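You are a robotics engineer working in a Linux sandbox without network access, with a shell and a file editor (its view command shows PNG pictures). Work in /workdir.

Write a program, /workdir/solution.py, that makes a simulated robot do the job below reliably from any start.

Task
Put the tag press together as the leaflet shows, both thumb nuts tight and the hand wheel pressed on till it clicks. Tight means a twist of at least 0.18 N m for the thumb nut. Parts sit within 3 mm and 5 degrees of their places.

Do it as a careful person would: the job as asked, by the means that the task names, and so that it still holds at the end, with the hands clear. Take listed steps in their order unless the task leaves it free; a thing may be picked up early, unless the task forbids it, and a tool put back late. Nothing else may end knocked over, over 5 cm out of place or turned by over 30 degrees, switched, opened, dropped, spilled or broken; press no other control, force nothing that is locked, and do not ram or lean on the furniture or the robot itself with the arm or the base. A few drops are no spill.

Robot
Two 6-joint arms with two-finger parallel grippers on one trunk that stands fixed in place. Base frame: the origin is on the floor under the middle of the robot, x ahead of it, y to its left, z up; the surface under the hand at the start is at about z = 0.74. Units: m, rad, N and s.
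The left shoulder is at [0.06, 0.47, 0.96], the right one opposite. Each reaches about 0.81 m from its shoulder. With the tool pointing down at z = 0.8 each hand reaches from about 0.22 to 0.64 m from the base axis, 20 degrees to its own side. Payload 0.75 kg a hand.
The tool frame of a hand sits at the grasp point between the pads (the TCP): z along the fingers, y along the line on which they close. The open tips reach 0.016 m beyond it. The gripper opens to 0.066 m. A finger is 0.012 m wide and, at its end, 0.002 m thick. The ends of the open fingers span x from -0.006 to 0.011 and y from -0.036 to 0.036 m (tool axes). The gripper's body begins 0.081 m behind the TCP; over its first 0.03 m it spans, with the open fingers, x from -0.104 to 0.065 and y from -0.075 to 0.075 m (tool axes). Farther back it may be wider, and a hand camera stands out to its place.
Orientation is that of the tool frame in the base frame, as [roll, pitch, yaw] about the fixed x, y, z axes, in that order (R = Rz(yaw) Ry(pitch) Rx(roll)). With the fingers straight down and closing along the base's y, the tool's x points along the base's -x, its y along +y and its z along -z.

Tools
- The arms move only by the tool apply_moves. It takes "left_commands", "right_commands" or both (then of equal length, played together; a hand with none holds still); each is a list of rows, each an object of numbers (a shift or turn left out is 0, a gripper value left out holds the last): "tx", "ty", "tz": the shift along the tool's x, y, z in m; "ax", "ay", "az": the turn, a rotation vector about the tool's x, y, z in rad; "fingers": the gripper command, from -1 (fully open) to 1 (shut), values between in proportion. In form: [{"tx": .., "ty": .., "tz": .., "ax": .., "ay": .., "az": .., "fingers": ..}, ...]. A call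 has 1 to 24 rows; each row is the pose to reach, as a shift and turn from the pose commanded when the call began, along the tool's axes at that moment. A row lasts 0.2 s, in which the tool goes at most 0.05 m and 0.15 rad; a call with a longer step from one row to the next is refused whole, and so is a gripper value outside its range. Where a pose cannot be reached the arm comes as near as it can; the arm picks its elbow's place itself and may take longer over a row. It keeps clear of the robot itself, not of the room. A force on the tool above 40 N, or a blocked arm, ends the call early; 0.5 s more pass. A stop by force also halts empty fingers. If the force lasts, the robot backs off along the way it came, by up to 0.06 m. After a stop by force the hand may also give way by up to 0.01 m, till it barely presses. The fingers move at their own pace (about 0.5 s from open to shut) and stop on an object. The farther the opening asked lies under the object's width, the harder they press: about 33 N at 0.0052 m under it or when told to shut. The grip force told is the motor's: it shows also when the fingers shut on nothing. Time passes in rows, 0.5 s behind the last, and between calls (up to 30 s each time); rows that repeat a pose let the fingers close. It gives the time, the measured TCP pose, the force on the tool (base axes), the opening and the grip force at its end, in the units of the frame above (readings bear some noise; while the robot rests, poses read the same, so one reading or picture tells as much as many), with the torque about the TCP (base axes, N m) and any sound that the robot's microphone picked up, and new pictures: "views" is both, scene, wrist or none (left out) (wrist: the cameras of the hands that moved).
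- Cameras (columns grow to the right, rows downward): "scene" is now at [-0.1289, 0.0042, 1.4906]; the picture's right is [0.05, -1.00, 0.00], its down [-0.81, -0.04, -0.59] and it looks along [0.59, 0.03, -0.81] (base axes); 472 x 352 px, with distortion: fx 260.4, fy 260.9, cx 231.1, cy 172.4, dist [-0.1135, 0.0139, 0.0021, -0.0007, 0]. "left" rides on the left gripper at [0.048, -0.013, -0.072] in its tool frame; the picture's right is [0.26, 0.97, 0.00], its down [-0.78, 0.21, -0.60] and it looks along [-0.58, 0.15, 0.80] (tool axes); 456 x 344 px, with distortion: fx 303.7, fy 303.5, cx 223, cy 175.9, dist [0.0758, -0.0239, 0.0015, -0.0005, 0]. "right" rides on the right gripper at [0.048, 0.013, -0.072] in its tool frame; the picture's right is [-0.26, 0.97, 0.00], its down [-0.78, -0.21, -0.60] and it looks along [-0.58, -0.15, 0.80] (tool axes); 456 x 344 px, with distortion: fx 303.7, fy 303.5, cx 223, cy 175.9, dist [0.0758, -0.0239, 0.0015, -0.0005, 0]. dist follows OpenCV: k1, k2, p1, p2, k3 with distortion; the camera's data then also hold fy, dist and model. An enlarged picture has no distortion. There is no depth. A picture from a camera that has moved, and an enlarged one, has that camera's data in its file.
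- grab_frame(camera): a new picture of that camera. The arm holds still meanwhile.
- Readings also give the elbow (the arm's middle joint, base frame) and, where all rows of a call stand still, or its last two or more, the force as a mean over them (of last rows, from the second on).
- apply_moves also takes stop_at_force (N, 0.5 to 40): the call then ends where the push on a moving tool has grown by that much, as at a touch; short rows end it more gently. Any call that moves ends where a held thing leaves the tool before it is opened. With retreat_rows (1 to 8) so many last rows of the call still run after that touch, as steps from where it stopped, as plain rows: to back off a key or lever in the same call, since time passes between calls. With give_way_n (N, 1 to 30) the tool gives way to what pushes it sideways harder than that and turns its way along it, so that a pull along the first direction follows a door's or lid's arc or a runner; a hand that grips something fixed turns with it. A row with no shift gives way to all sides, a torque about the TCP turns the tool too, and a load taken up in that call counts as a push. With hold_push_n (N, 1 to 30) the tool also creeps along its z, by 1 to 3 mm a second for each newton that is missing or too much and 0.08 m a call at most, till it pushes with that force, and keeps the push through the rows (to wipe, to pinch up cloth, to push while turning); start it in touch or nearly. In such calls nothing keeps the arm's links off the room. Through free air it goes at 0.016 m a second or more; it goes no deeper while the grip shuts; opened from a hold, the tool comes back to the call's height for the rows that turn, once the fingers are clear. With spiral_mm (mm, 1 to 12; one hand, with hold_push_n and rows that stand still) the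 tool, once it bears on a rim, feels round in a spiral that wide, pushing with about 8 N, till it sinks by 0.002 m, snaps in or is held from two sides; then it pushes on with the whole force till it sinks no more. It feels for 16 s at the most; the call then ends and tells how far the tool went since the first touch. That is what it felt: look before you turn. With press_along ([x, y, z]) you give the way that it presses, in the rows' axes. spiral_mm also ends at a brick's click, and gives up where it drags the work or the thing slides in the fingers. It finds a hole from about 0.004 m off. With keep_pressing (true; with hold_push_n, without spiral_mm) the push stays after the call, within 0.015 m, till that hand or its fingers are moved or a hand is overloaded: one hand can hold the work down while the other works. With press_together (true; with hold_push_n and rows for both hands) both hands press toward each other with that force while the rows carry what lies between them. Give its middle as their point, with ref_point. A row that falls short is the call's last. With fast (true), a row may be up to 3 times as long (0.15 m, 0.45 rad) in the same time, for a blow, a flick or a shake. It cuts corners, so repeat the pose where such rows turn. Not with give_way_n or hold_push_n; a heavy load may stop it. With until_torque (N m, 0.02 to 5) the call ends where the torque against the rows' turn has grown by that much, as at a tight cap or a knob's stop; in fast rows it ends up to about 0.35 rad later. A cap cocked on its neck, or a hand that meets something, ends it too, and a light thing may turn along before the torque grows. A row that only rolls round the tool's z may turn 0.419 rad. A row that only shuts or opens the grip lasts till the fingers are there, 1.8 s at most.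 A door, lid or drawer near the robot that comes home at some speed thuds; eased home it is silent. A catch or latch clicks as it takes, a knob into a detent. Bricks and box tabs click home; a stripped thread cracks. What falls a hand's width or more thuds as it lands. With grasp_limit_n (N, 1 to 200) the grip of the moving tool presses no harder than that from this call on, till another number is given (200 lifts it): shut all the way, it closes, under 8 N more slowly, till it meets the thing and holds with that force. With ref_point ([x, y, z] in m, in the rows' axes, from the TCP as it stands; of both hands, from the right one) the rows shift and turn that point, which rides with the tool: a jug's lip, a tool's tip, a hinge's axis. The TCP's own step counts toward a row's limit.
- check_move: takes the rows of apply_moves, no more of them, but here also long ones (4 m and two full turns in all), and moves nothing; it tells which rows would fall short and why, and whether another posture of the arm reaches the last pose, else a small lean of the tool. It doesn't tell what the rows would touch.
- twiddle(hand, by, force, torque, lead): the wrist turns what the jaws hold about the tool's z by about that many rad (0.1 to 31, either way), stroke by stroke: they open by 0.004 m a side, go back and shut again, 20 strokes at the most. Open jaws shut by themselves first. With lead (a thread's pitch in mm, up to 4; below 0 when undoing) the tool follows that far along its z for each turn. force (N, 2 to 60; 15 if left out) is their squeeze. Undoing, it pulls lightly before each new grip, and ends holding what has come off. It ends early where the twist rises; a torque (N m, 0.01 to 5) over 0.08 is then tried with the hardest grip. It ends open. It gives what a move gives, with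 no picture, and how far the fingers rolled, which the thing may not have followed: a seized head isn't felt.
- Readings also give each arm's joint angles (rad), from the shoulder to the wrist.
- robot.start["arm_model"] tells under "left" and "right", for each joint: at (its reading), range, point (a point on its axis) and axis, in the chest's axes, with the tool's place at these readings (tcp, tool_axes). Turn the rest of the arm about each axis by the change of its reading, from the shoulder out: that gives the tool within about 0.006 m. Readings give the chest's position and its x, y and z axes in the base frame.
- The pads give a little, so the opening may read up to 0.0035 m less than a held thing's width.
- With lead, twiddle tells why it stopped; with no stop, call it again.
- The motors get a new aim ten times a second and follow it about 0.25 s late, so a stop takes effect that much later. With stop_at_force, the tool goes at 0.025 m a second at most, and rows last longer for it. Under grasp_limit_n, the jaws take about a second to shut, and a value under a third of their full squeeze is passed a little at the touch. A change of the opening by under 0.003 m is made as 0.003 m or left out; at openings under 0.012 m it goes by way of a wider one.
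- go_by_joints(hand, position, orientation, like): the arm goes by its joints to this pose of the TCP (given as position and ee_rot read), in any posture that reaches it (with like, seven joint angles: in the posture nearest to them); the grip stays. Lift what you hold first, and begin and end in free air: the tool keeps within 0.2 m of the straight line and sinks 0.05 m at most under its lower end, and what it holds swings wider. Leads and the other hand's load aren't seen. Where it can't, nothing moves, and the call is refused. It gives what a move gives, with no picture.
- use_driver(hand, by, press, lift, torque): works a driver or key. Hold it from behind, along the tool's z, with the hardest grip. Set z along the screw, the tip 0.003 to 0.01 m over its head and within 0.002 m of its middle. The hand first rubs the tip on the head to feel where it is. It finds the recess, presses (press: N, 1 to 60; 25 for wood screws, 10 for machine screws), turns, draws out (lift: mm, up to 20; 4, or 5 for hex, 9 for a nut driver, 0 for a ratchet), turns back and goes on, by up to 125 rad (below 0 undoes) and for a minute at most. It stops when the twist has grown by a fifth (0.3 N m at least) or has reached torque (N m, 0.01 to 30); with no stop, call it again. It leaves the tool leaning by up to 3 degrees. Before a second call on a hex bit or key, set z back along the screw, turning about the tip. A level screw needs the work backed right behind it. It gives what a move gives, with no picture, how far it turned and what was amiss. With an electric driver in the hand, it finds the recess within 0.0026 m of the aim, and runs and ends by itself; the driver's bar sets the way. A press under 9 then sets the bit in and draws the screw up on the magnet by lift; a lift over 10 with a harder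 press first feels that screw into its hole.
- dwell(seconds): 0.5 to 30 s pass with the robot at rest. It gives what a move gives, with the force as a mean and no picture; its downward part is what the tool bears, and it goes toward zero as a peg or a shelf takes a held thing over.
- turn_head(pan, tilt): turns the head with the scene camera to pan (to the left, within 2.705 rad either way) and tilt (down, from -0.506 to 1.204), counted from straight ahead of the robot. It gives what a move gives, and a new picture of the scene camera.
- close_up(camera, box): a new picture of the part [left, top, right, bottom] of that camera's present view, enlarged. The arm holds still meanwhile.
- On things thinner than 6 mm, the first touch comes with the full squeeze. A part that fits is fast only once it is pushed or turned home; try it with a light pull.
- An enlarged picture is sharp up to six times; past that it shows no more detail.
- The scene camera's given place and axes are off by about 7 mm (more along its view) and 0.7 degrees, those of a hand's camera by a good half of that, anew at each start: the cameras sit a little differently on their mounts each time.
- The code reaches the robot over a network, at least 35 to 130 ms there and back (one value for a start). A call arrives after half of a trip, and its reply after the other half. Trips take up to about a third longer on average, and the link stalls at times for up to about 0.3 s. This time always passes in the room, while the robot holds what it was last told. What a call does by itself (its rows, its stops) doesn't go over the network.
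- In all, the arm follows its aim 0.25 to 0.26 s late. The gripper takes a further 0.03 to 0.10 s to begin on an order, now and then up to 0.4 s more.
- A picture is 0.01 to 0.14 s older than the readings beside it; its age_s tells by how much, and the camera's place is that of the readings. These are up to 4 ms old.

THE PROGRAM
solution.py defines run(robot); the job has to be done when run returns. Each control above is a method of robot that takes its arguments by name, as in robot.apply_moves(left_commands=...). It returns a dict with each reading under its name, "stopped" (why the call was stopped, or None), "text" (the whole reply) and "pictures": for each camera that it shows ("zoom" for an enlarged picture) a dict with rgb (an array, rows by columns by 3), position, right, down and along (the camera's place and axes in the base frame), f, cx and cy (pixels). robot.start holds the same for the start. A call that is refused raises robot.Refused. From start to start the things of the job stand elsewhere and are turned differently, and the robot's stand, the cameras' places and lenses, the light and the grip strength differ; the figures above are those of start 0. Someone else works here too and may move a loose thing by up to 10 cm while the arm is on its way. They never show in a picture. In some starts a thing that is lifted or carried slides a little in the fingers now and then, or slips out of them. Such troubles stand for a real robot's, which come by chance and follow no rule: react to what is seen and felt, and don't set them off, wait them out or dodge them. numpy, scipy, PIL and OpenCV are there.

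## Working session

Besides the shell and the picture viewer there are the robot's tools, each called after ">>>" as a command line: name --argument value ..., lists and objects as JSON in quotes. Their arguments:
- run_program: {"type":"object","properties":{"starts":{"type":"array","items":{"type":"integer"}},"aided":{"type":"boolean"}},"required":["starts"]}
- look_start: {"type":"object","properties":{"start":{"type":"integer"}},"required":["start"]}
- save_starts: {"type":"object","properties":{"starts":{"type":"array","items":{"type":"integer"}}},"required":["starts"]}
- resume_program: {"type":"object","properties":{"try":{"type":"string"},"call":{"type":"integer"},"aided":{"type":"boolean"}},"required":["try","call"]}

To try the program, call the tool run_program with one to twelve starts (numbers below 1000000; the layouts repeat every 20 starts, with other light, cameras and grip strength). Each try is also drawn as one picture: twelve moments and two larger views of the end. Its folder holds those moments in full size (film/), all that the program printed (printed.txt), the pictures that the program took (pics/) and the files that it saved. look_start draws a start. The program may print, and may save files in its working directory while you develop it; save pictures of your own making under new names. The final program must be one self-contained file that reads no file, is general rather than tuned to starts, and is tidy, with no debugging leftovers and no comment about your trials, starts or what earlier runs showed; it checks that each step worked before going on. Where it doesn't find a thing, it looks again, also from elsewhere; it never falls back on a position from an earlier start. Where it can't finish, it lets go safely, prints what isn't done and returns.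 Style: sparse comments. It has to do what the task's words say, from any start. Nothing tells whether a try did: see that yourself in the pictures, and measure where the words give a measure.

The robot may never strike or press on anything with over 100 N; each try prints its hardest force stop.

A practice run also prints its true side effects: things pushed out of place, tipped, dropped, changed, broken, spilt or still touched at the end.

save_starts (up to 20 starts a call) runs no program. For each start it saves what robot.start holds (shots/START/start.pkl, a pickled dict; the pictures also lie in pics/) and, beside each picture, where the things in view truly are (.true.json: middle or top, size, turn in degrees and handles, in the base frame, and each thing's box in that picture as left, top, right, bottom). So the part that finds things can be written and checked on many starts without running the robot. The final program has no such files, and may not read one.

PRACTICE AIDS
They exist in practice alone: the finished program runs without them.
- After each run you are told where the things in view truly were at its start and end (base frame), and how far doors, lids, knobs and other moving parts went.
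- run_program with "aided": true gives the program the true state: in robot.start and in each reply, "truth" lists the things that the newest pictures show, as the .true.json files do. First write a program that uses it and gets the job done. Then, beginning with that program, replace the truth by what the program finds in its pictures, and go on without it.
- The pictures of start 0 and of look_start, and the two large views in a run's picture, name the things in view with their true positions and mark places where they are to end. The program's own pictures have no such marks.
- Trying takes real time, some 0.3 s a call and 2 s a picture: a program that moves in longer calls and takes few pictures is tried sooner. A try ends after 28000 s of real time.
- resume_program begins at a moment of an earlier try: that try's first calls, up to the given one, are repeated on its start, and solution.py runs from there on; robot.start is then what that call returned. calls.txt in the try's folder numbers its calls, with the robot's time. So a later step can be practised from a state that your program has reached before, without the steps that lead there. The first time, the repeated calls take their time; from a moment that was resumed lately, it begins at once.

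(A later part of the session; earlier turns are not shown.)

```bash
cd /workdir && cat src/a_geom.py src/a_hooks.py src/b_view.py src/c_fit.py
```

```text
"""Puts the tag press together. Lengths are in mm except in the calls to the robot."""
import cv2
import numpy as np
from scipy.optimize import least_squares
from scipy.spatial import ConvexHull
from scipy.spatial.transform import Rotation

DEG = np.pi / 180
EX, EY, EZ = np.eye(3)
DOWN = np.diag([-1.0, 1.0, -1.0])


# ---------------------------------------------------------------- poses

def rot(v):
    return cv2.Rodrigues(np.asarray(v, float))[0]


def rotvec(R):
    return Rotation.from_matrix(R[:3, :3]).as_rotvec()


def pose(p=(0, 0, 0), R=None):
    T = np.eye(4)
    T[:3, 3] = p
    if R is not None:
        T[:3, :3] = R
    return T


def turn(axis, angle):
    return pose(R=rot(np.asarray(axis, float) * angle))


def raised(T, height):
    return pose((0, 0, height)) @ T


def backed(T, distance):
    """A tool pose drawn back along its fingers."""
    return T @ pose((0, 0, -distance))


def inv(T):
    return pose(-T[:3, :3].T @ T[:3, 3], T[:3, :3].T)


def apply(T, P):
    return np.asarray(P, float) @ T[:3, :3].T + T[:3, 3]


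def unit(v):
    v = np.asarray(v, float)
    return v / (np.linalg.norm(v, axis=-1, keepdims=True) + 1e-12)


def wrap(a, period=2 * np.pi):
    return (a + period / 2) % period - period / 2


def twist(T):
    return np.r_[T[:3, 3], rotvec(T)]


def screw(x):
    return pose(x[:3], rot(x[3:]))


def offset(T, base):
    """The shift and the turn, in the outer axes, that take the pose base to T."""
    return np.r_[T[:3, 3] - base[:3, 3], rotvec(T[:3, :3] @ base[:3, :3].T)]


def nudged(T, x):
    return pose(T[:3, 3] + x[:3], rot(x[3:]) @ T[:3, :3])


def yaw_of(T):
    return np.arctan2(T[1, 0], T[0, 0])


def tilt_of(T):
    return np.arccos(np.clip(T[2, 2], -1, 1))


def align(a, b):
    """The smallest rotation that takes direction a to direction b."""
    a, b = unit(a), unit(b)
    c = np.cross(a, b)
    return rot(unit(c) * np.arctan2(np.linalg.norm(c), a @ b))


# ---------------------------------------------------------------- solids

class Solid:
    """A convex polyhedron. A smooth one shows only its outline, a plain one no edges at all."""

    def __init__(self, points, kind='sharp'):
        self.points = np.asarray(points, float)
        hull = ConvexHull(self.points)
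        eq = hull.equations
        self.planes = eq[np.unique(eq.round(4), axis=0, return_index=True)[1]]
        self.faces, self.kind, self.round = hull.simplices, kind, None
        self.lines = []
        for i, (face, near) in enumerate(zip(hull.simplices, hull.neighbors)):
            for k, j in enumerate(near):
                if kind != 'plain' and j > i and eq[i, :3] @ eq[j, :3] < 0.999:
                    self.lines.append((*self.points[np.delete(face, k)], eq[i, :3], eq[j, :3]))

    def moved(self, T):
        solid = Solid(apply(T, self.points), self.kind)
        if self.round:
            solid.round = (*apply(T, self.round[:2]), self.round[2])
        return solid


def box(x, y, z, kind='sharp'):
    return Solid([(a, b, c) for a in x for b in y for c in z], kind)


def circle(centre, axis, radius, n):
    """Points on a circle and the tangents there."""
    R = align(EZ, axis) if axis[2] > -0.99 else np.diag([1., -1, -1])
    a = (np.arange(n) + 0.5) * 2 * np.pi / n
    out = np.c_[np.cos(a), np.sin(a), 0 * a] @ R.T
    return np.asarray(centre, float) + radius * out, np.cross(axis, out)


def cylinder(a, b, radius, end_radius=None):
    a, b = np.asarray(a, float), np.asarray(b, float)
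    radii = radius, end_radius or radius
    axis = unit(b - a)
    s = Solid(np.vstack([circle(c, axis, r, 16)[0] for c, r in zip((a, b), radii)]), 'plain')
    s.round = a, b, radii
    return s


class Shape:
    """A union of solids, with sample points on its true edges. Rings are further round edges."""

    def __init__(self, solids, rings=(), pitch=2.0):
        self.solids, self.pitch = solids, pitch
        self.planes = np.vstack([s.planes for s in solids])
        self.first = np.cumsum([0] + [len(s.planes) for s in solids[:-1]])
        self.points = np.vstack([s.points for s in solids])
        self.low, self.high = self.points.min(0), self.points.max(0)
        rings, rows = list(rings), [np.zeros((0, 13))]
        for s in solids:
            for a, b, n1, n2 in s.lines:
                n = max(1, int(np.linalg.norm(b - a) / pitch))
                p = a + (b - a) * ((np.arange(n) + 0.5) / n)[:, None]
                smooth = s.kind == 'smooth' or n1 @ n2 > 0.85
                rows.append(np.c_[p, np.tile(np.r_[unit(b - a), n1, n2, smooth], (n, 1))])
            if s.round:
                a, b, radii = s.round
                rings += [(c, unit(b - a), r) for c, r in zip((a, b), radii)]
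        rows = np.vstack(rows)
        P, D, u = rows[:, :3], rows[:, 3:6], rows[:, 6:9]
        filled = sum(self.holds(P + 0.2 * (np.cos(a) * u + np.sin(a) * np.cross(D, u))).astype(int)
                     for a in (np.arange(16) + 0.5) * np.pi / 8)
        rows = [rows[np.where(rows[:, 12] > 0, filled <= 8, (filled != 8) & (filled < 15))]]
        for c, axis, r in rings:
            p, d = circle(c, np.asarray(axis, float), r, max(12, int(2 * np.pi * r / pitch)))
            rows.append(np.c_[p, d, np.zeros((len(p), 7))])
        self.rows = np.vstack(rows)

    def depth(self, P):
        """About how far the points lie outside the shape (below 0: inside)."""
        d = P @ self.planes[:, :3].T + self.planes[:, 3]
        return np.maximum.reduceat(d, self.first, axis=1).min(axis=1)

    def holds(self, P):
        return self.depth(P) < 0

    def hides(self, eye, P, grow=-0.15):
        """Which points are hidden from the eye by this shape."""
        n = self.planes[:, :3].astype(np.float32)
        gap = (grow - self.planes[:, 3] - self.planes[:, :3] @ eye).astype(np.float32)
        rate = (P - eye).astype(np.float32) @ n.T
        rate[rate == 0] = 1e-9
        t = gap / rate
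        enter = np.maximum.reduceat(np.where(rate < 0, t, 0), self.first, axis=1)
        leave = np.minimum.reduceat(np.where(rate > 0, t, 1), self.first, axis=1)
        return (np.maximum(enter, 0) < np.minimum(leave, 1)).any(axis=1)

    def edges(self, eye):
        """The edge and outline samples that the shape itself doesn't hide from the eye."""
        rows = self.rows
        facing = [((eye - rows[:, :3]) * rows[:, k:k + 3]).sum(1) for k in (6, 9)]
        rows = rows[(rows[:, 12] == 0) | (facing[0] * facing[1] < 0)]
        P, D = [rows[:, :3]], [rows[:, 3:6]]
        for s in self.solids:
            if s.round:
                a, b, (ra, rb) = s.round
                axis = unit(b - a)
                off = (eye - a) - axis * ((eye - a) @ axis)
                c = ra / (np.linalg.norm(off) + 1e-9)
                if c < 0.9:
                    n = max(1, int(np.linalg.norm(b - a) / self.pitch))
                    k = ((np.arange(n) + 0.5) / n)[:, None]
                    for sign in (-1, 1):
                        out = c * unit(off) + sign * np.sqrt(1 - c * c) * np.cross(axis, unit(off))
                        p, q = a + ra * out, b + rb * out
                        P.append(p + (q - p) * k)
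                        D.append(np.tile(unit(q - p), (n, 1)))
        P, D = np.vstack(P), np.vstack(D)
        seen = ~self.hides(eye, P)
        return P[seen], D[seen]
import pickle, time, traceback  #dev
LOG = []; np.set_printoptions(suppress=True)  #dev
def note(*a):  #dev
    with open('notes.txt', 'a') as f: f.write(' '.join(np.array2string(x, precision=2, suppress_small=True, max_line_width=200) if isinstance(x, np.ndarray) else f'{x:.2f}' if isinstance(x, (float, np.floating)) else str(x) for x in a) + '\n')  #dev
def tw(T): return twist(T) * [1, 1, 1, 1 / DEG, 1 / DEG, 1 / DEG]  #dev
def snap(tag, view, cam, items, text=''):  #dev
    im = cv2.resize((255 * (view.rgb / 255.) ** 0.7).astype(np.uint8), None, fx=1.5, fy=1.5, interpolation=cv2.INTER_CUBIC)  #dev
    for k, it in enumerate(items):  #dev
        b = inv(cam); P, uv, n = view.outline(it[0], b @ it[1], [(s, b @ U, g) for s, U, g in (it[2] if len(it) > 2 else ())])  #dev
        for q in uv: cv2.circle(im, (int(round((q[0] + .5) * 1.5 - .5)), int(round((q[1] + .5) * 1.5 - .5))), 1, [(0, 255, 0), (0, 255, 255), (255, 255, 0), (255, 128, 0), (255, 255, 255), (0, 128, 255)][k % 6], -1)  #dev
    n = len(LOG); LOG.append(tag); cv2.putText(im, f'{n} {tag} {text}', (4, 16), 0, 0.5, (255, 255, 0))  #dev
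    cv2.imwrite(f's{n:03d}_{tag}.jpg', im[:, :, ::-1], [cv2.IMWRITE_JPEG_QUALITY, 92]); note(f'  [s{n:03d}_{tag}]', text)  #dev
import io, base64, zlib  #dev
SAVED = None  #dev
class Counting:  #dev
    def __init__(s, r): s.r, s.n, s.start, s.Refused, s.t = r, 0, r.start, r.Refused, 0  #dev
    def __getattr__(s, k):  #dev
        def f(**kw):  #dev
            s.n += 1; out = getattr(s.r, k)(**kw); s.t = out.get('t', s.t); return out  #dev
        return f  #dev
def _names():  #dev
    N = {k: v for k, v in globals().items() if isinstance(v, (type, Kind, Shape))}  #dev
    for i, k in enumerate(KINDS):  #dev
        N[f'stand{i}'] = k.stand or k  #dev
        N.update({f'grip{i}_{j}': g for j, g in enumerate(k.grips)})  #dev
    return N  #dev
def record(tag, job, view, *args):  #dev
    checkpoint(job, f'r{len(LOG):03d}_{tag}.pkl', (dict(rgb=view.rgb, f=view.f[0], fy=view.f[1], cx=view.c[0], cy=view.c[1], dist=view.dist, position=view.told[:3, 3] / 1000, right=view.told[:3, 0], down=view.told[:3, 1], along=view.told[:3, 2]),) + args)  #dev
def checkpoint(job, name=None, more=None):  #dev
    ids = {id(v): k for k, v in _names().items()}; ids[id(job.robot)] = 'robot'  #dev
    class P(pickle.Pickler):  #dev
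        def persistent_id(s, o): return ids.get(id(o))  #dev
        def reducer_override(s, o):  #dev
            if type(o) is View: return _rebuild, (View, {k: v for k, v in vars(o).items() if k not in ('rgb', 'tone', '_maps')})  #dev
            if type(o) is Arm: return _rebuild, (Arm, {**vars(o), '_hands': {}, 'reply': {}})  #dev
            return NotImplemented  #dev
    ids[id(_rebuild)] = '_rebuild'  #dev
    if name: return P(open(name, 'wb')).dump(((job, more), job.robot.n))  #dev
    with open(f'ckpt_{job.robot.n}.pkl', 'wb') as f: P(f).dump((job, job.robot.n))  #dev
    note('CHECKPOINT', job.robot.n, 't', job.robot.t, 'cpu', time.process_time(), time.strftime('%H:%M:%S'))  #dev
def _rebuild(c, d):  #dev
    o = c.__new__(c); o.__dict__.update(d); return o  #dev
def restore(robot, data):  #dev
    N = {**_names(), 'robot': robot, '_rebuild': _rebuild}  #dev
    class U(pickle.Unpickler):  #dev
        def persistent_load(s, k): return N[k]  #dev
    job, robot.n = U(io.BytesIO(data)).load()  #dev
    if isinstance(job, tuple): return job  #dev
    for a in job.arms:  #dev
        if not hasattr(a, 'play_range'): a.play_range = a.PLAY.copy(); a.aim = a.q + a.tension()  #dev
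        if not hasattr(a, 'busy'): a.busy = False  #dev
        if not hasattr(a, 'heard'): a.heard = ''  #dev
    if not hasattr(job, 'tried'): job.tried = []  #dev
    if not hasattr(job, 'mistaken'): job.mistaken = []  #dev
    for p in job.parts: p.fast = getattr(p, 'fast', False)  #dev
    job.update_press()  #dev
    return job  #dev
def said(arm): return [l for l in arm.reply['text'].split('\n') if not l.startswith(('left', 'right', 'chest', 'head', 't:', 'stops so'))]  #dev
def dg(x): return x * [1, 1, 1, 57.3, 57.3, 57.3]  #dev


# ---------------------------------------------------------------- pictures

class View:
    """One picture. Poses that go with it are in the camera's axes: right, down, along."""

    def __init__(self, pic):
        self.rgb = np.asarray(pic['rgb'])[..., :3].astype(np.uint8)
        self.h, self.w = self.rgb.shape[:2]
        self.f = np.array([pic['f'], pic.get('fy', pic['f'])], float)
        self.c = np.array([pic['cx'], pic['cy']], float)
        self.dist = np.asarray(pic.get('dist', np.zeros(5)), float)
        R = Rotation.from_matrix(np.array([pic['right'], pic['down'], pic['along']]).T).as_matrix()
        self.told = pose(1000 * np.asarray(pic['position'], float), R)
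        smooth = cv2.GaussianBlur(self.rgb.astype(np.float32), (0, 0), 0.7)
        log = np.log(smooth + 12)
        r, g, b = np.moveaxis(log, 2, 0)
        self.tone = np.dstack([(r + g + b) / 3, 1.2 * (r - g), 1.2 * (g - b)]).astype(np.float32)
        self._maps = {}

    def project(self, P):
        z = np.maximum(P[..., 2], 1.0)
        x, y = P[..., 0] / z, P[..., 1] / z
        k1, k2, p1, p2, k3 = self.dist
        r2 = np.minimum(x * x + y * y, 2.0)
        k = 1 + r2 * (k1 + r2 * (k2 + r2 * k3))
        return np.stack([x * k + 2 * p1 * x * y + p2 * (r2 + 2 * x * x),
                         y * k + p1 * (r2 + 2 * y * y) + 2 * p2 * x * y], -1) * self.f + self.c

    def rays(self, uv):
        K = np.array([[self.f[0], 0, self.c[0]], [0, self.f[1], self.c[1]], [0, 0, 1]])
        xy = cv2.undistortPoints(np.asarray(uv, float).reshape(-1, 1, 2), K, self.dist)[:, 0]
        return np.c_[xy, np.ones(len(xy))]

    def inside(self, uv, margin=3):
        return ((uv >= margin) & (uv <= [self.w - 1 - margin, self.h - 1 - margin])).all(-1)

    def sample(self, image, uv):
        uv = uv.astype(np.float32)
        return cv2.remap(image, uv[..., 0], uv[..., 1], cv2.INTER_LINEAR, borderMode=cv2.BORDER_REPLICATE)

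    def widened(self, blur):
        """Edge strength from 0 to 1 for eight directions of the normal, spread over blur pixels."""
        if blur not in self._maps:
            gx = cv2.Sobel(self.tone, cv2.CV_32F, 1, 0, scale=0.125)
            gy = cv2.Sobel(self.tone, cv2.CV_32F, 0, 1, scale=0.125)
            disc = cv2.getStructuringElement(cv2.MORPH_ELLIPSE, (2 * blur + 1, 2 * blur + 1))
            maps = []
            for a in np.arange(8) * np.pi / 8:
                c, s = float(np.cos(a)), float(np.sin(a))
                across, along = np.linalg.norm(gx * c + gy * s, axis=2), np.linalg.norm(gy * c - gx * s, axis=2)
                e = cv2.GaussianBlur(np.maximum(across - 1.5 * along, 0), (0, 0), 0.8)
                e = cv2.GaussianBlur(cv2.dilate(e / (e + 0.02), disc), (0, 0), blur / 2)
                maps.append(np.pad(e, 1, constant_values=0.2))
            self._maps[blur] = np.array(maps)
        return self._maps[blur]

    def outline(self, shape, T, others=()):
        """Visible edge samples of a shape at pose T: model points, pixels and unit normals."""
        P, D = shape.edges(inv(T)[:3, 3])
        C = apply(T, P)
        uv = self.project(C)
        keep = (C[:, 2] > 15) & self.inside(uv)
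        for other, U, grow in others:
            if keep.any():
                back = inv(U)
                keep[keep] = ~other.hides(back[:3, 3], apply(back, C[keep]), grow)
        P, D, C, uv = P[keep], D[keep], C[keep], uv[keep]
        d = self.project(C + 0.5 * D @ T[:3, :3].T) - uv
        size = np.linalg.norm(d, axis=1)
        keep = size * C[:, 2] / self.f[0] > 0.15
        return P[keep], uv[keep], (d / (size[:, None] + 1e-9))[keep][:, ::-1] * [1, -1]

    def find_edges(self, uv, normal, reach):
        """Offsets and strengths of the three strongest edges along each normal."""
        s = np.arange(-reach - 2, reach + 3)
        line = uv[:, None] + normal[:, None] * s[None, :, None]
        side = (normal[:, ::-1] * [1, -1])[:, None]
        tone = sum(self.sample(self.tone, line + k * side) for k in (-1.5, 0, 1.5)) / 3
        g = np.linalg.norm(tone[:, 2:] - tone[:, :-2], axis=2) / 2
        a, b, c = g[:, :-2], g[:, 1:-1], g[:, 2:]
        peak = np.where((b >= a) & (b > c), b, 0)
        offset = s[2:-2] + 0.5 * (a - c) / np.minimum(a - 2 * b + c, -1e-9)
        best = np.argsort(-peak, axis=1)[:, :3]
        return np.take_along_axis(offset, best, 1), np.take_along_axis(peak, best, 1)

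    def cover(self, shape, T):
        """The pixels that a shape covers."""
        mask = np.zeros((self.h, self.w), np.uint8)
        for s in shape.solids:
            C = apply(T, s.points)
            if C[:, 2].min() > 5:
                cv2.fillConvexPoly(mask, cv2.convexHull(np.round(self.project(C) * 4).astype(np.int32)), 1, shift=2)
        return mask > 0


# ---------------------------------------------------------------- fitting shapes to pictures

class Fit:
    def __init__(self, T, score=0.0, count=0, info=None):
        self.T, self.score, self.count, self.info = T, score, count, info


def spread(shift, angle):
    """The information matrix of a guess with these standard deviations (mm, degrees), one or three each."""
    return np.diag(1 / np.r_[np.ones(3) * shift, np.ones(3) * angle * DEG] ** 2)


def edge_rows(view, cam, T, P, normal):
    """Pixels of the points, and how they move along their normals as the pose T is nudged."""
    C = apply(inv(cam) @ T, P)
    z = np.maximum(C[:, 2], 1)
    n = normal * view.f
    g = np.c_[n / z[:, None], -(n * C[:, :2]).sum(1) / z ** 2] @ cam[:3, :3].T
    return view.project(C), np.c_[g, np.cross(P @ T[:3, :3].T, g)]


def refine(shots, shape, T, prior, guess=None, reaches=(6, 3, 2)):
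    """Fits a shape's pose to the edges in several pictures, each as (view, its pose, occluders)."""
    guess = T if guess is None else guess
    H, score, count = 0 * prior, 0.0, 0
    for reach in reaches:
        found = []
        for view, cam, others in shots:
            back = inv(cam)
            P, uv, normal = view.outline(shape, back @ T, [(s, back @ U, g) for s, U, g in others])
            if len(P):
                found.append((view, cam, P, uv, normal) + view.find_edges(uv, normal, reach + 1))
        count = sum(len(f[2]) for f in found)
        if count < 8:
            return Fit(T, 0.0, count, 0 * prior)
        for width in np.geomspace(reach + 1, max(reach / 2, 1.3), 4):
            H, b, score = 0 * prior, -prior @ offset(T, guess), 0.0
            for view, cam, P, uv, normal, shifts, strength in found:
                now, J = edge_rows(view, cam, T, P, normal)
                gap = shifts - ((now - uv) * normal).sum(1)[:, None]
                weight = strength / (strength + 0.02) * np.maximum(1 - (gap / width) ** 2, 0) ** 2
                weight[strength < 0.008] = 0
                k = np.arange(len(P)), weight.argmax(1)
                w = weight[k] * min(1.0, 60 / len(P) + 0.1)
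                H = H + (J.T * w) @ J / (width / 2) ** 2
                b = b + (J.T * w) @ gap[k] / (width / 2) ** 2
                score += weight[k].sum()
            T = nudged(T, np.linalg.solve(H + prior, b))
    return Fit(T, score / count, count, H)


def best_shifts(view, uv, normal, reach, blur):
    """Scores every shift of an outline by up to reach pixels. Returns the scores and the step."""
    step = max(1, int(blur))
    maps = view.widened(blur)
    bins = np.round(np.arctan2(normal[:, 1], normal[:, 0]) / (np.pi / 8)).astype(int) % 8
    s = np.arange(-(reach // step), reach // step + 1) * step
    x = np.clip(np.round(uv[:, 0]).astype(int)[:, None] + s + 1, 0, view.w + 1)
    y = np.clip(np.round(uv[:, 1]).astype(int)[:, None] + s + 1, 0, view.h + 1)
    return maps[bins[:, None, None], y[:, :, None], x[:, None, :]].mean(0), s


def peaks(score, count, apart=2):
    """Rows and columns of the highest local peaks."""
    score = np.where(score >= cv2.dilate(score, np.ones((3, 3), np.uint8)), score, -1)
    found = []
    while len(found) < count and score.max() > 0:
        row, col = np.unravel_index(score.argmax(), score.shape)
        score[max(row - apart, 0):row + apart + 1, max(col - apart, 0):col + apart + 1] = -1
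        found.append((row, col))
    return found


def search(shot, shape, guesses, reach, prior, keep=4, blur=2):
    """Slides each guessed pose over the picture, and refines the best matches."""
    view, cam, others = shot
    back = inv(cam)
    others = [(s, back @ U, g) for s, U, g in others]
    starts = []
    for T in guesses:
        P, uv, normal = view.outline(shape, back @ T, others)
        if len(P) < 12:
            continue
        every = max(1, len(P) // 200)
        score, s = best_shifts(view, uv[::every], normal[::every], reach, blur)
        depth = np.median(apply(back @ T, P)[:, 2])
        for r, c in peaks(score, 3):
            shift = cam[:3, :3] @ np.r_[[s[c], s[r]] / view.f * depth, 0]
            starts.append((score[r, c], pose(shift) @ T, T))
    starts.sort(key=lambda e: -e[0])
    fits = [refine([shot], shape, T, prior, guess, (3 * blur, 4, 2)) for _, T, guess in starts[:keep]]
    return sorted(fits, key=lambda f: -f.score) or [Fit(guesses[0], info=0 * prior)]


def on_level(view, cam, pixel, height):
    """The point at this height that a pixel shows."""
    ray = cam[:3, :3] @ view.rays(pixel)[0]
    return cam[:3, 3] + ray * (height - cam[2, 3]) / min(ray[2], -0.05)


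def likeness(tone, colour):
    return np.exp(-0.5 * (((tone - colour[0]) / colour[1]) ** 2).sum(-1))
```

```bash
cd /workdir && cat src/d_shapes.py src/d_zkinds.py src/e_kin.py
```

```text
# ---------------------------------------------------------------- the things, as drawn in the leaflet

SIDES = (-1, 1)
TABLE_HEIGHT, BOARD_THICKNESS = 740.0, 6.0
POST_TOP, STUD_TOP, STUD = 100.0, 121.5, np.array([20.0, -43.0])
SILL, REST, SHAFT = 24.0, 53.0, 5.0


def frame_shape():
    arc = np.arange(4) * np.pi / 6
    solids = [Solid([(i * (82.8 + 1.8 * np.cos(u) * np.cos(v)), j * (59.8 + 1.8 * np.cos(u) * np.sin(v)),
                      6 + k * (4.2 + 1.8 * np.sin(u)))
                     for i in SIDES for j in SIDES for k in SIDES for u in arc for v in arc[::3]], 'smooth')]
    for j in SIDES:
        x, y = j * STUD
        solids += [box((-12.3, 12.3), (36 * j, 50 * j), (12, SILL)),
                   cylinder((x, y, POST_TOP), (x, y, STUD_TOP - 0.8), 3.8),
                   cylinder((x, y, STUD_TOP - 0.8), (x, y, STUD_TOP), 3.8, 3.0)]
        for i in SIDES:
            solids += [Solid([(i * x, j * y, z) for x in (12.3, 28) for y in (36, 50) for z in (12, 98.1)]
                             + [(i * x, j * y, POST_TOP) for x in (13.7, 28) for y in (37.4, 48.6)]),
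                       box((34.2 * i, 81.5 * i), (20.2 * j, 33.2 * j), (12, REST)),
                       box((62 * i, 81.5 * i), (29.4 * j, 33.2 * j), (REST, 55.6))]
    return Shape(solids, pitch=2.5)


def slider_solids(half, top):
    """What a bearing and a block have in common: a core up to top, and flanges with a lead-in below."""
    outline = (11, -half), (13, -half), (16, 3 - half), (16, half), (11, half)
    core = (10.8, -half), (12, 1.2 - half), (12, top)
    return ([Solid([(i * x, j * y, z) for x, z in outline for y in (7.3, 10.2)]) for i in SIDES for j in SIDES]
            + [box((-12, 12), (7.3 * j, 10.2 * j), (-half, top)) for j in SIDES]
            + [Solid([(i * x, y, z) for x, z in core for i in SIDES for y in (-7.3, 7.3)])])


def bearing_shape():
    prongs = [Solid([(i * x, y, z) for x in (5.2, 12) for y in (-10.2, 10.2) for z in (-16, 23.8)]
                    + [(i * x, y, 26) for x in (7.4, 12) for y in (-10.2, 10.2)]) for i in SIDES]
    return Shape(prongs + slider_solids(26, -16), pitch=1.5)


def roller_shape(reach):
    return Shape([cylinder((0, -31.7, 0), (0, 31.7, 0), 14), cylinder((0, 0.3 - reach, 0), (0, -31.7, 0), SHAFT),
                  cylinder((0, 31.7, 0), (0, 56.7, 0), SHAFT)], pitch=1.5)


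def nut_shape():
    body = Solid([(14 * np.cos(a), 14 * np.sin(a), z) for a in np.arange(12) * np.pi / 6 for z in (-4, 8)])
    return Shape([body, cylinder((0, 0, -8), (0, 0, -4), 8)], [((0, 0, 8 * k), EZ, 4.3) for k in SIDES], pitch=1)


def wheel_shape():
    return Shape([cylinder((0, 0, -22), (0, 0, -6), 10), cylinder((0, 0, -6), (0, 0, 4.2), 27),
                  cylinder((0, 0, 4.2), (0, 0, 6), 27, 25.2)], [((0, 0, 6), EZ, 20)], pitch=1.5)


def plate_shape(x, y, holes=()):
    return Shape([box((-x, x), (-y, y), (-4, 4))], [((*c, 4), EZ, 4.7) for c in holes], pitch=2)


FRAME = frame_shape()
BOARD_HALF, BOARD_MIDDLE = np.array([145.0, 280.0]), np.array([-10.0, 0.0])
BOARD = Shape([box(*(BOARD_MIDDLE + np.outer(SIDES, BOARD_HALF)).T, (-BOARD_THICKNESS, 0))], pitch=5)
WORK_AREA = Shape([box((-400, 165), (-700, 700), (-BOARD_THICKNESS, 0), 'plain')])
WORLD = np.eye(4)
LEVELS = -BOARD_THICKNESS, 0, 12, REST + 8, POST_TOP + 8
LEAFLET_FOOT, LEAFLET_LEAN = 154.0, 0.36


# ---------------------------------------------------------------- the hand

PAD = np.array([2.9, 0.0, 8.0])
FULL_OPENING = 66.0


def finger_tip(side, width, kind):
    return Solid([(x, side * (width / 2 + 0.2 + y), 16 - 40 * d) for d in (0, 1)
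                  for x in (-2.1 - 13.1 * d, 7.9 + 10.7 * d) for y in (3.2 * d, 1.1 + 12.6 * d)], kind)


def finger_tips(width):
    shape = Shape([finger_tip(j, width, 'smooth') for j in SIDES], pitch=0.8)
    shape.rows = shape.rows[shape.rows[:, 2] > -4]
    return shape


def finger_solids(width):
    solids = []
    for j in SIDES:
        w = width / 2
        solids += [finger_tip(j, width, 'plain'),
                   Solid([(x, j * (w + y), -24) for x in (-15.2, 18.6) for y in (3.2, 17)]
                         + [(x, j * (w + y), -36) for x in (-19.5, 22) for y in (4.2, 23)]
                         + [(x, j * (w + y), -54) for x in (-26, 24) for y in (5.6, 27)], 'plain'),
                   Solid([(x, j * (w + y), z) for y in (5, 26.5)
                          for x, z in ((20, -33), (29, -39), (32.5, -46), (31, -53), (20, -58))], 'plain'),
                   box((-19, 25), (j * (w + 5.6), j * (w + 27)), (-80, -54), 'plain')]
    return solids


def palm_solids(camera):
    x, y, z = camera
    return [box((-21, 27), (-76, 76), (-110, -79), 'plain'), box((-30, 35), (-45, 45), (-110, -88), 'plain'),
            box((20, x + 15), (y - 12, y + 12), (z - 17, z + 7), 'plain'),
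            box((-106, -30), (-24, 24), (-145, -96), 'plain'), box((-32, 32), (-28, 28), (-215, -110), 'plain')]


def surface_points(solids, pitch):
    """Points on the solids' faces, about pitch apart."""
    out = []
    for s in solids:
        for a, b, c in s.points[s.faces]:
            n = int(max(np.linalg.norm(b - a), np.linalg.norm(c - a), np.linalg.norm(c - b)) / pitch * 2) + 1
            u, v = np.meshgrid(np.arange(n + 1), np.arange(n + 1))
            keep = u + v <= n
            out.append(a + np.outer(u[keep] / n, b - a) + np.outer(v[keep] / n, c - a))
    P = np.vstack(out)
    P = P[np.unique(np.round(P / pitch), axis=0, return_index=True)[1]]
    return np.vstack([P] + [s.points for s in solids])


# ---------------------------------------------------------------- kinds of parts

class Grip:
    """The tool's pose in a part's axes: pads at centre, closing along across, fingers along toward."""

    def __init__(self, centre, across, toward, width, cost=0.0):
        across, toward = unit(across), unit(toward)
        self.T = pose(centre, np.c_[np.cross(across, toward), across, toward]) @ pose(-PAD)
        self.width, self.cost = width, cost


def grips(centres, across, toward, width, tilts):
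    """Grips at each (centre, cost), tilted about the closing line, with the hand either way round."""
    return [Grip(c, way * np.asarray(across), rot(np.asarray(across) * tilt * DEG) @ toward, width, cost)
            for c, cost in centres for tilt in tilts for way in SIDES]


def turns(axis, count):
    return [turn(axis, 2 * np.pi * k / count) for k in range(count)]


class Kind:
    """A kind of part. Its twins are the turns that change nothing, its lies the ways it can rest on a top.

    It goes into a seat along way, past rims that begin so many mm short of the seat. It may lie ready on a stand.
    """

    def __init__(self, name, shape, colour, twins, lies, grips, seats, rims, way=-EZ, axis=0 * EZ, stand=None, lift=0.0):
        self.name, self.shape, self.grips, self.stand, self.lift = name, shape, grips, stand, lift
        self.seats, self.rims, self.way, self.axis = seats, rims, way, axis
        self.colour, self.twins = np.array(colour), np.array(twins)
        self.lies = [pose((0, 0, -apply(T, shape.points)[:, 2].min())) @ T for T in lies]
        self.radius = np.linalg.norm(shape.points, axis=1).max()
        self.points = surface_points(shape.solids, 4)
        self.tools = self.twins[None] @ np.array([g.T for g in grips])[:, None]

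    def yaws(self, lie, step):
        """Turns about the vertical that give different looks."""
        turned = lie @ self.twins @ inv(lie)
        return np.arange(0, 2 * np.pi / (turned[:, 2, 2] > 0.999).sum() - 1e-6, step * DEG)

    def nearest(self, T, like):
        """The twin of a pose that is turned least against another pose."""
        return T @ self.twins[np.einsum('ij,nji->n', like[:3, :3].T @ T[:3, :3], self.twins[:, :3, :3]).argmax()]

    def levelled(self, T):
        """The nearest pose that lies flat (on a top at height 0), and the angle to it."""
        ups = np.array([(lie @ self.twins)[:, 2, :3] for lie in self.lies])
        i, j = np.unravel_index((ups @ T[2, :3]).argmax(), ups.shape[:2])
        up = T[:3, :3] @ ups[i, j]
        return pose((*T[:2, 3], self.lies[i][2, 3]), align(up, EZ) @ T[:3, :3]), np.arccos(min(up[2], 1))


class Part:
    def __init__(self, kind, T):
        self.kind, self.T, self.seat, self.fast = kind, T, None, False


UPRIGHT, ON_SIDE, ON_END, UPSIDE_DOWN = np.eye(4), turn(EX, np.pi / 2), turn(EY, np.pi / 2), turn(EX, np.pi)
ANY_FACE = UPRIGHT, ON_SIDE, ON_END, UPSIDE_DOWN
HALF_TURN = turns(EZ, 2)
TILTS = range(-60, 61, 5)
ROLLER_GRIPS = [((0, y, 2.5), abs(y) / 40) for y in (-20, -10, 0, 10, 20)]
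FLATS, NUT_GRIP, NUT_OPENING = rot(EZ * 15 * DEG) @ EY, 5.5, 46
NUT_HOME, PITCH, THREAD, TWIST = POST_TOP + 16, 1.25, 7.0, 0.24
RAILS = Shape([box((-17, 17), (-16, 16), (0, 4), 'plain')])
GREY, STEEL = ((-0.23, -0.08, -0.11), (0.35, 0.05, 0.05)), ((-0.28, -0.09, -0.15), (0.45, 0.08, 0.09))
BLACK, BRASS = ((-0.78, -0.08, -0.19), (0.22, 0.07, 0.08)), ((-0.36, 0.13, 0.38), (0.35, 0.08, 0.15))
PINK, RED = ((-0.3, 0.53, -0.33), (0.35, 0.14, 0.08)), ((-0.43, 0.9, -0.31), (0.35, 0.2, 0.1))
TEAL = (-0.05, -0.37, -0.11), (0.3, 0.1, 0.07)

BEARING = Kind('forked bearing', bearing_shape(), GREY, HALF_TURN, ANY_FACE,
               grips([((10, 0, 16), 0), ((-10, 0, 16), 0)], EY, -EZ, 20.4, TILTS)
               + grips([((9, 0, -14), 1)], EY, -EX, 20.4, TILTS)
               + grips([((0, 7, 12), 1.5), ((0, 7, -12), 1.5)], EX, -EY, 32, TILTS),
               [pose((0, 43 * j, SILL + 26)) for j in SIDES], [POST_TOP - SILL])
BLACK_ROLLER = Kind('black roller', roller_shape(57), BLACK, [a @ b for a in turns(EY, 36) for b in HALF_TURN], [UPRIGHT],
                    grips(ROLLER_GRIPS, EX, -EZ, 28, range(0, 56, 5)), [pose((0, 0, SILL + 10 + SHAFT))], [66, 51, 42, 9], axis=EY, stand=RAILS)
BED = Kind('bed plate', plate_shape(78, 29), TEAL, HALF_TURN, [UPRIGHT],
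           grips([((x, 0, 6), (-x - 35) / 30) for x in (-35, -45, -55)], EY, -EZ, 58, TILTS),
           [pose((0, 0, REST + 4))], [48, 23, 3], stand=Shape([box((-55, 55), (-28, 28), (0, 10), 'plain')]), lift=10)
STEEL_ROLLER = Kind('steel roller', roller_shape(78), STEEL, turns(EY, 36), [UPRIGHT],
                    grips(ROLLER_GRIPS, EX, -EZ, 28, range(-55, 56, 5)), [pose((0, 0, REST + 22))], [30, 15, 6], axis=EY, stand=RAILS)
BLOCK = Kind('brass block', Shape(slider_solids(9.5, 9.5), pitch=1), BRASS, HALF_TURN, ANY_FACE,
             grips([((0, 0, 4), 0), ((0, 0, 8), 0.3), ((0, 0, 10.5), 0.8), ((-7, 0, 9), 0.8)], EY, -EZ, 20.4, TILTS)
             + grips([((6, 0, -2), 1)], EY, -EX, 20.4, range(-20, 71, 10))
             + grips([((0, 3, 3.5), 1), ((0, 3, -3.5), 1)], EX, -EY, 32, range(-55, 56, 10)),
             [pose((0, 43 * j, REST + 22 + SHAFT + 9.5)) for j in SIDES], [20.5, 9])
BRIDGE = Kind('bridge', plate_shape(28, 52, [STUD, -STUD]), PINK, HALF_TURN, [UPRIGHT],
              grips([((0, y, z), -y / 40 + z / 10) for y in (0, -12, -24) for z in (2, 7)], EX, -EZ, 56, TILTS),
              [pose((0, 0, POST_TOP + 4))], [STUD_TOP - POST_TOP], stand=Shape([box((-27, 27), (-45, 45), (0, 10), 'plain')]), lift=10)
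NUT = Kind('thumb nut', nut_shape(), BLACK, turns(EZ, 12), [UPRIGHT, ON_SIDE, UPSIDE_DOWN],
           grips([((0, 0, NUT_GRIP), 0)], FLATS, -EZ, 27, range(0, 56, 5))
           + grips([((0, 0, -2), 1)], FLATS, EZ, 27, range(20, 56, 5)),
           [pose((*(j * STUD), NUT_HOME + THREAD)) for j in SIDES], [STUD_TOP - POST_TOP - 8 - THREAD], axis=EZ)
WHEEL = Kind('hand wheel', wheel_shape(), RED, turns(EZ, 24), [UPRIGHT, turn(EX, 45 * DEG), ON_SIDE, UPSIDE_DOWN],
             [g for tilt in range(0, 61, 5) for g in grips([((0, 0, 0), (tilt / 20) ** 2)], EY, -EZ, 54, [tilt])]
             + grips([((0, 0, -4), 1)], EY, EZ, 54, range(20, 56, 5)),
             [pose((0, -86, REST + 22)) @ turn(EX, np.pi / 2)], [14], EY, EZ)
FAINT = {STEEL_ROLLER: 0.8}
CENTRED = {BED: np.array([1.1, np.inf]), STEEL_ROLLER: np.array([np.inf, 0.45])}
KINDS = BEARING, BLACK_ROLLER, BED, STEEL_ROLLER, BLOCK, BRIDGE, NUT, WHEEL


# ---------------------------------------------------------------- kinematics

def spin(axis, angles):
    """Rotations about one axis by many angles."""
    K = np.cross(np.eye(3), axis)
    a = np.asarray(angles, float)[..., None, None]
    return np.eye(3) + np.sin(a) * K + (1 - np.cos(a)) * (K @ K)


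def angle_about(axis, a, b):
    return np.arctan2(np.cross(a, b) @ axis, (a * b).sum(-1) - (a @ axis) * (b @ axis))


class Chain:
    """Forward and inverse kinematics of one arm, from the model that the robot gives."""
    JOINTS = [0, 1, 3, 4, 5, 6]

    def __init__(self, model, chest):
        given = {key: np.array(model[key], float)[self.JOINTS] for key in ('range', 'point', 'axis', 'at')}
        self.limits = given['range']
        self.points = apply(chest, 1000 * given['point'])
        self.axes = unit(given['axis']) @ chest[:3, :3].T
        axes = Rotation.from_matrix(np.array(model['tool_axes']).T).as_matrix()
        self.tool = chest @ pose(1000 * np.array(model['tcp']), axes)
        self.tool, self.points, self.axes = self.frames(-given['at'])
        self.shoulder, elbow, wrist = self.points[[1, 2, 4]]
        self.wrist = apply(inv(self.tool), wrist)
        self.upper, self.fore = elbow - self.shoulder, wrist - elbow
        self.length = np.linalg.norm(self.upper) + np.linalg.norm(self.fore)

    def frames(self, q):
        """The tool's pose, and each joint's point and axis."""
        T, points, axes = np.eye(4), [], []
        for p, a, angle in zip(self.points, self.axes, q):
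            points.append(apply(T, p))
            axes.append(T[:3, :3] @ a)
            R = rot(a * angle)
            T = T @ pose(p - R @ p, R)
        return T @ self.tool, np.array(points), np.array(axes)

    def forward(self, q):
        return self.frames(q)[0]

    def inverse(self, T):
        """Joint angles (elbow up, wrist bent down) for one pose or many, and the reach left over."""
        A = self.axes
        w = T[..., :3, :3] @ self.wrist + T[..., :3, 3] - self.shoulder
        stretch = np.linalg.norm(w, axis=-1)
        a, b = np.linalg.norm(self.upper), np.linalg.norm(self.fore)
        q0 = angle_about(A[0], np.cross(A[1], EZ), w)
        q2 = np.arccos(np.clip((stretch ** 2 - a * a - b * b) / (2 * a * b), -1, 1))
        q2 = q2 - angle_about(A[2], self.upper, self.fore)
        R = spin(A[0], q0)
        q1 = angle_about(A[1], self.upper + spin(A[2], q2) @ self.fore, (w[..., None, :] @ R)[..., 0, :])
        R = np.swapaxes(R @ spin(A[1], q1) @ spin(A[2], q2), -1, -2) @ T[..., :3, :3] @ self.tool[:3, :3].T
        q4 = np.arccos(np.clip((R @ A[5]) @ A[5], -1, 1))
        q3 = angle_about(A[3], spin(A[4], q4) @ A[5], R @ A[5])
        R = np.swapaxes(spin(A[3], q3) @ spin(A[4], q4), -1, -2) @ R
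        return np.stack([q0, q1, q2, q3, q4, angle_about(A[5], A[4], R @ A[4])], -1), self.length - stretch
```

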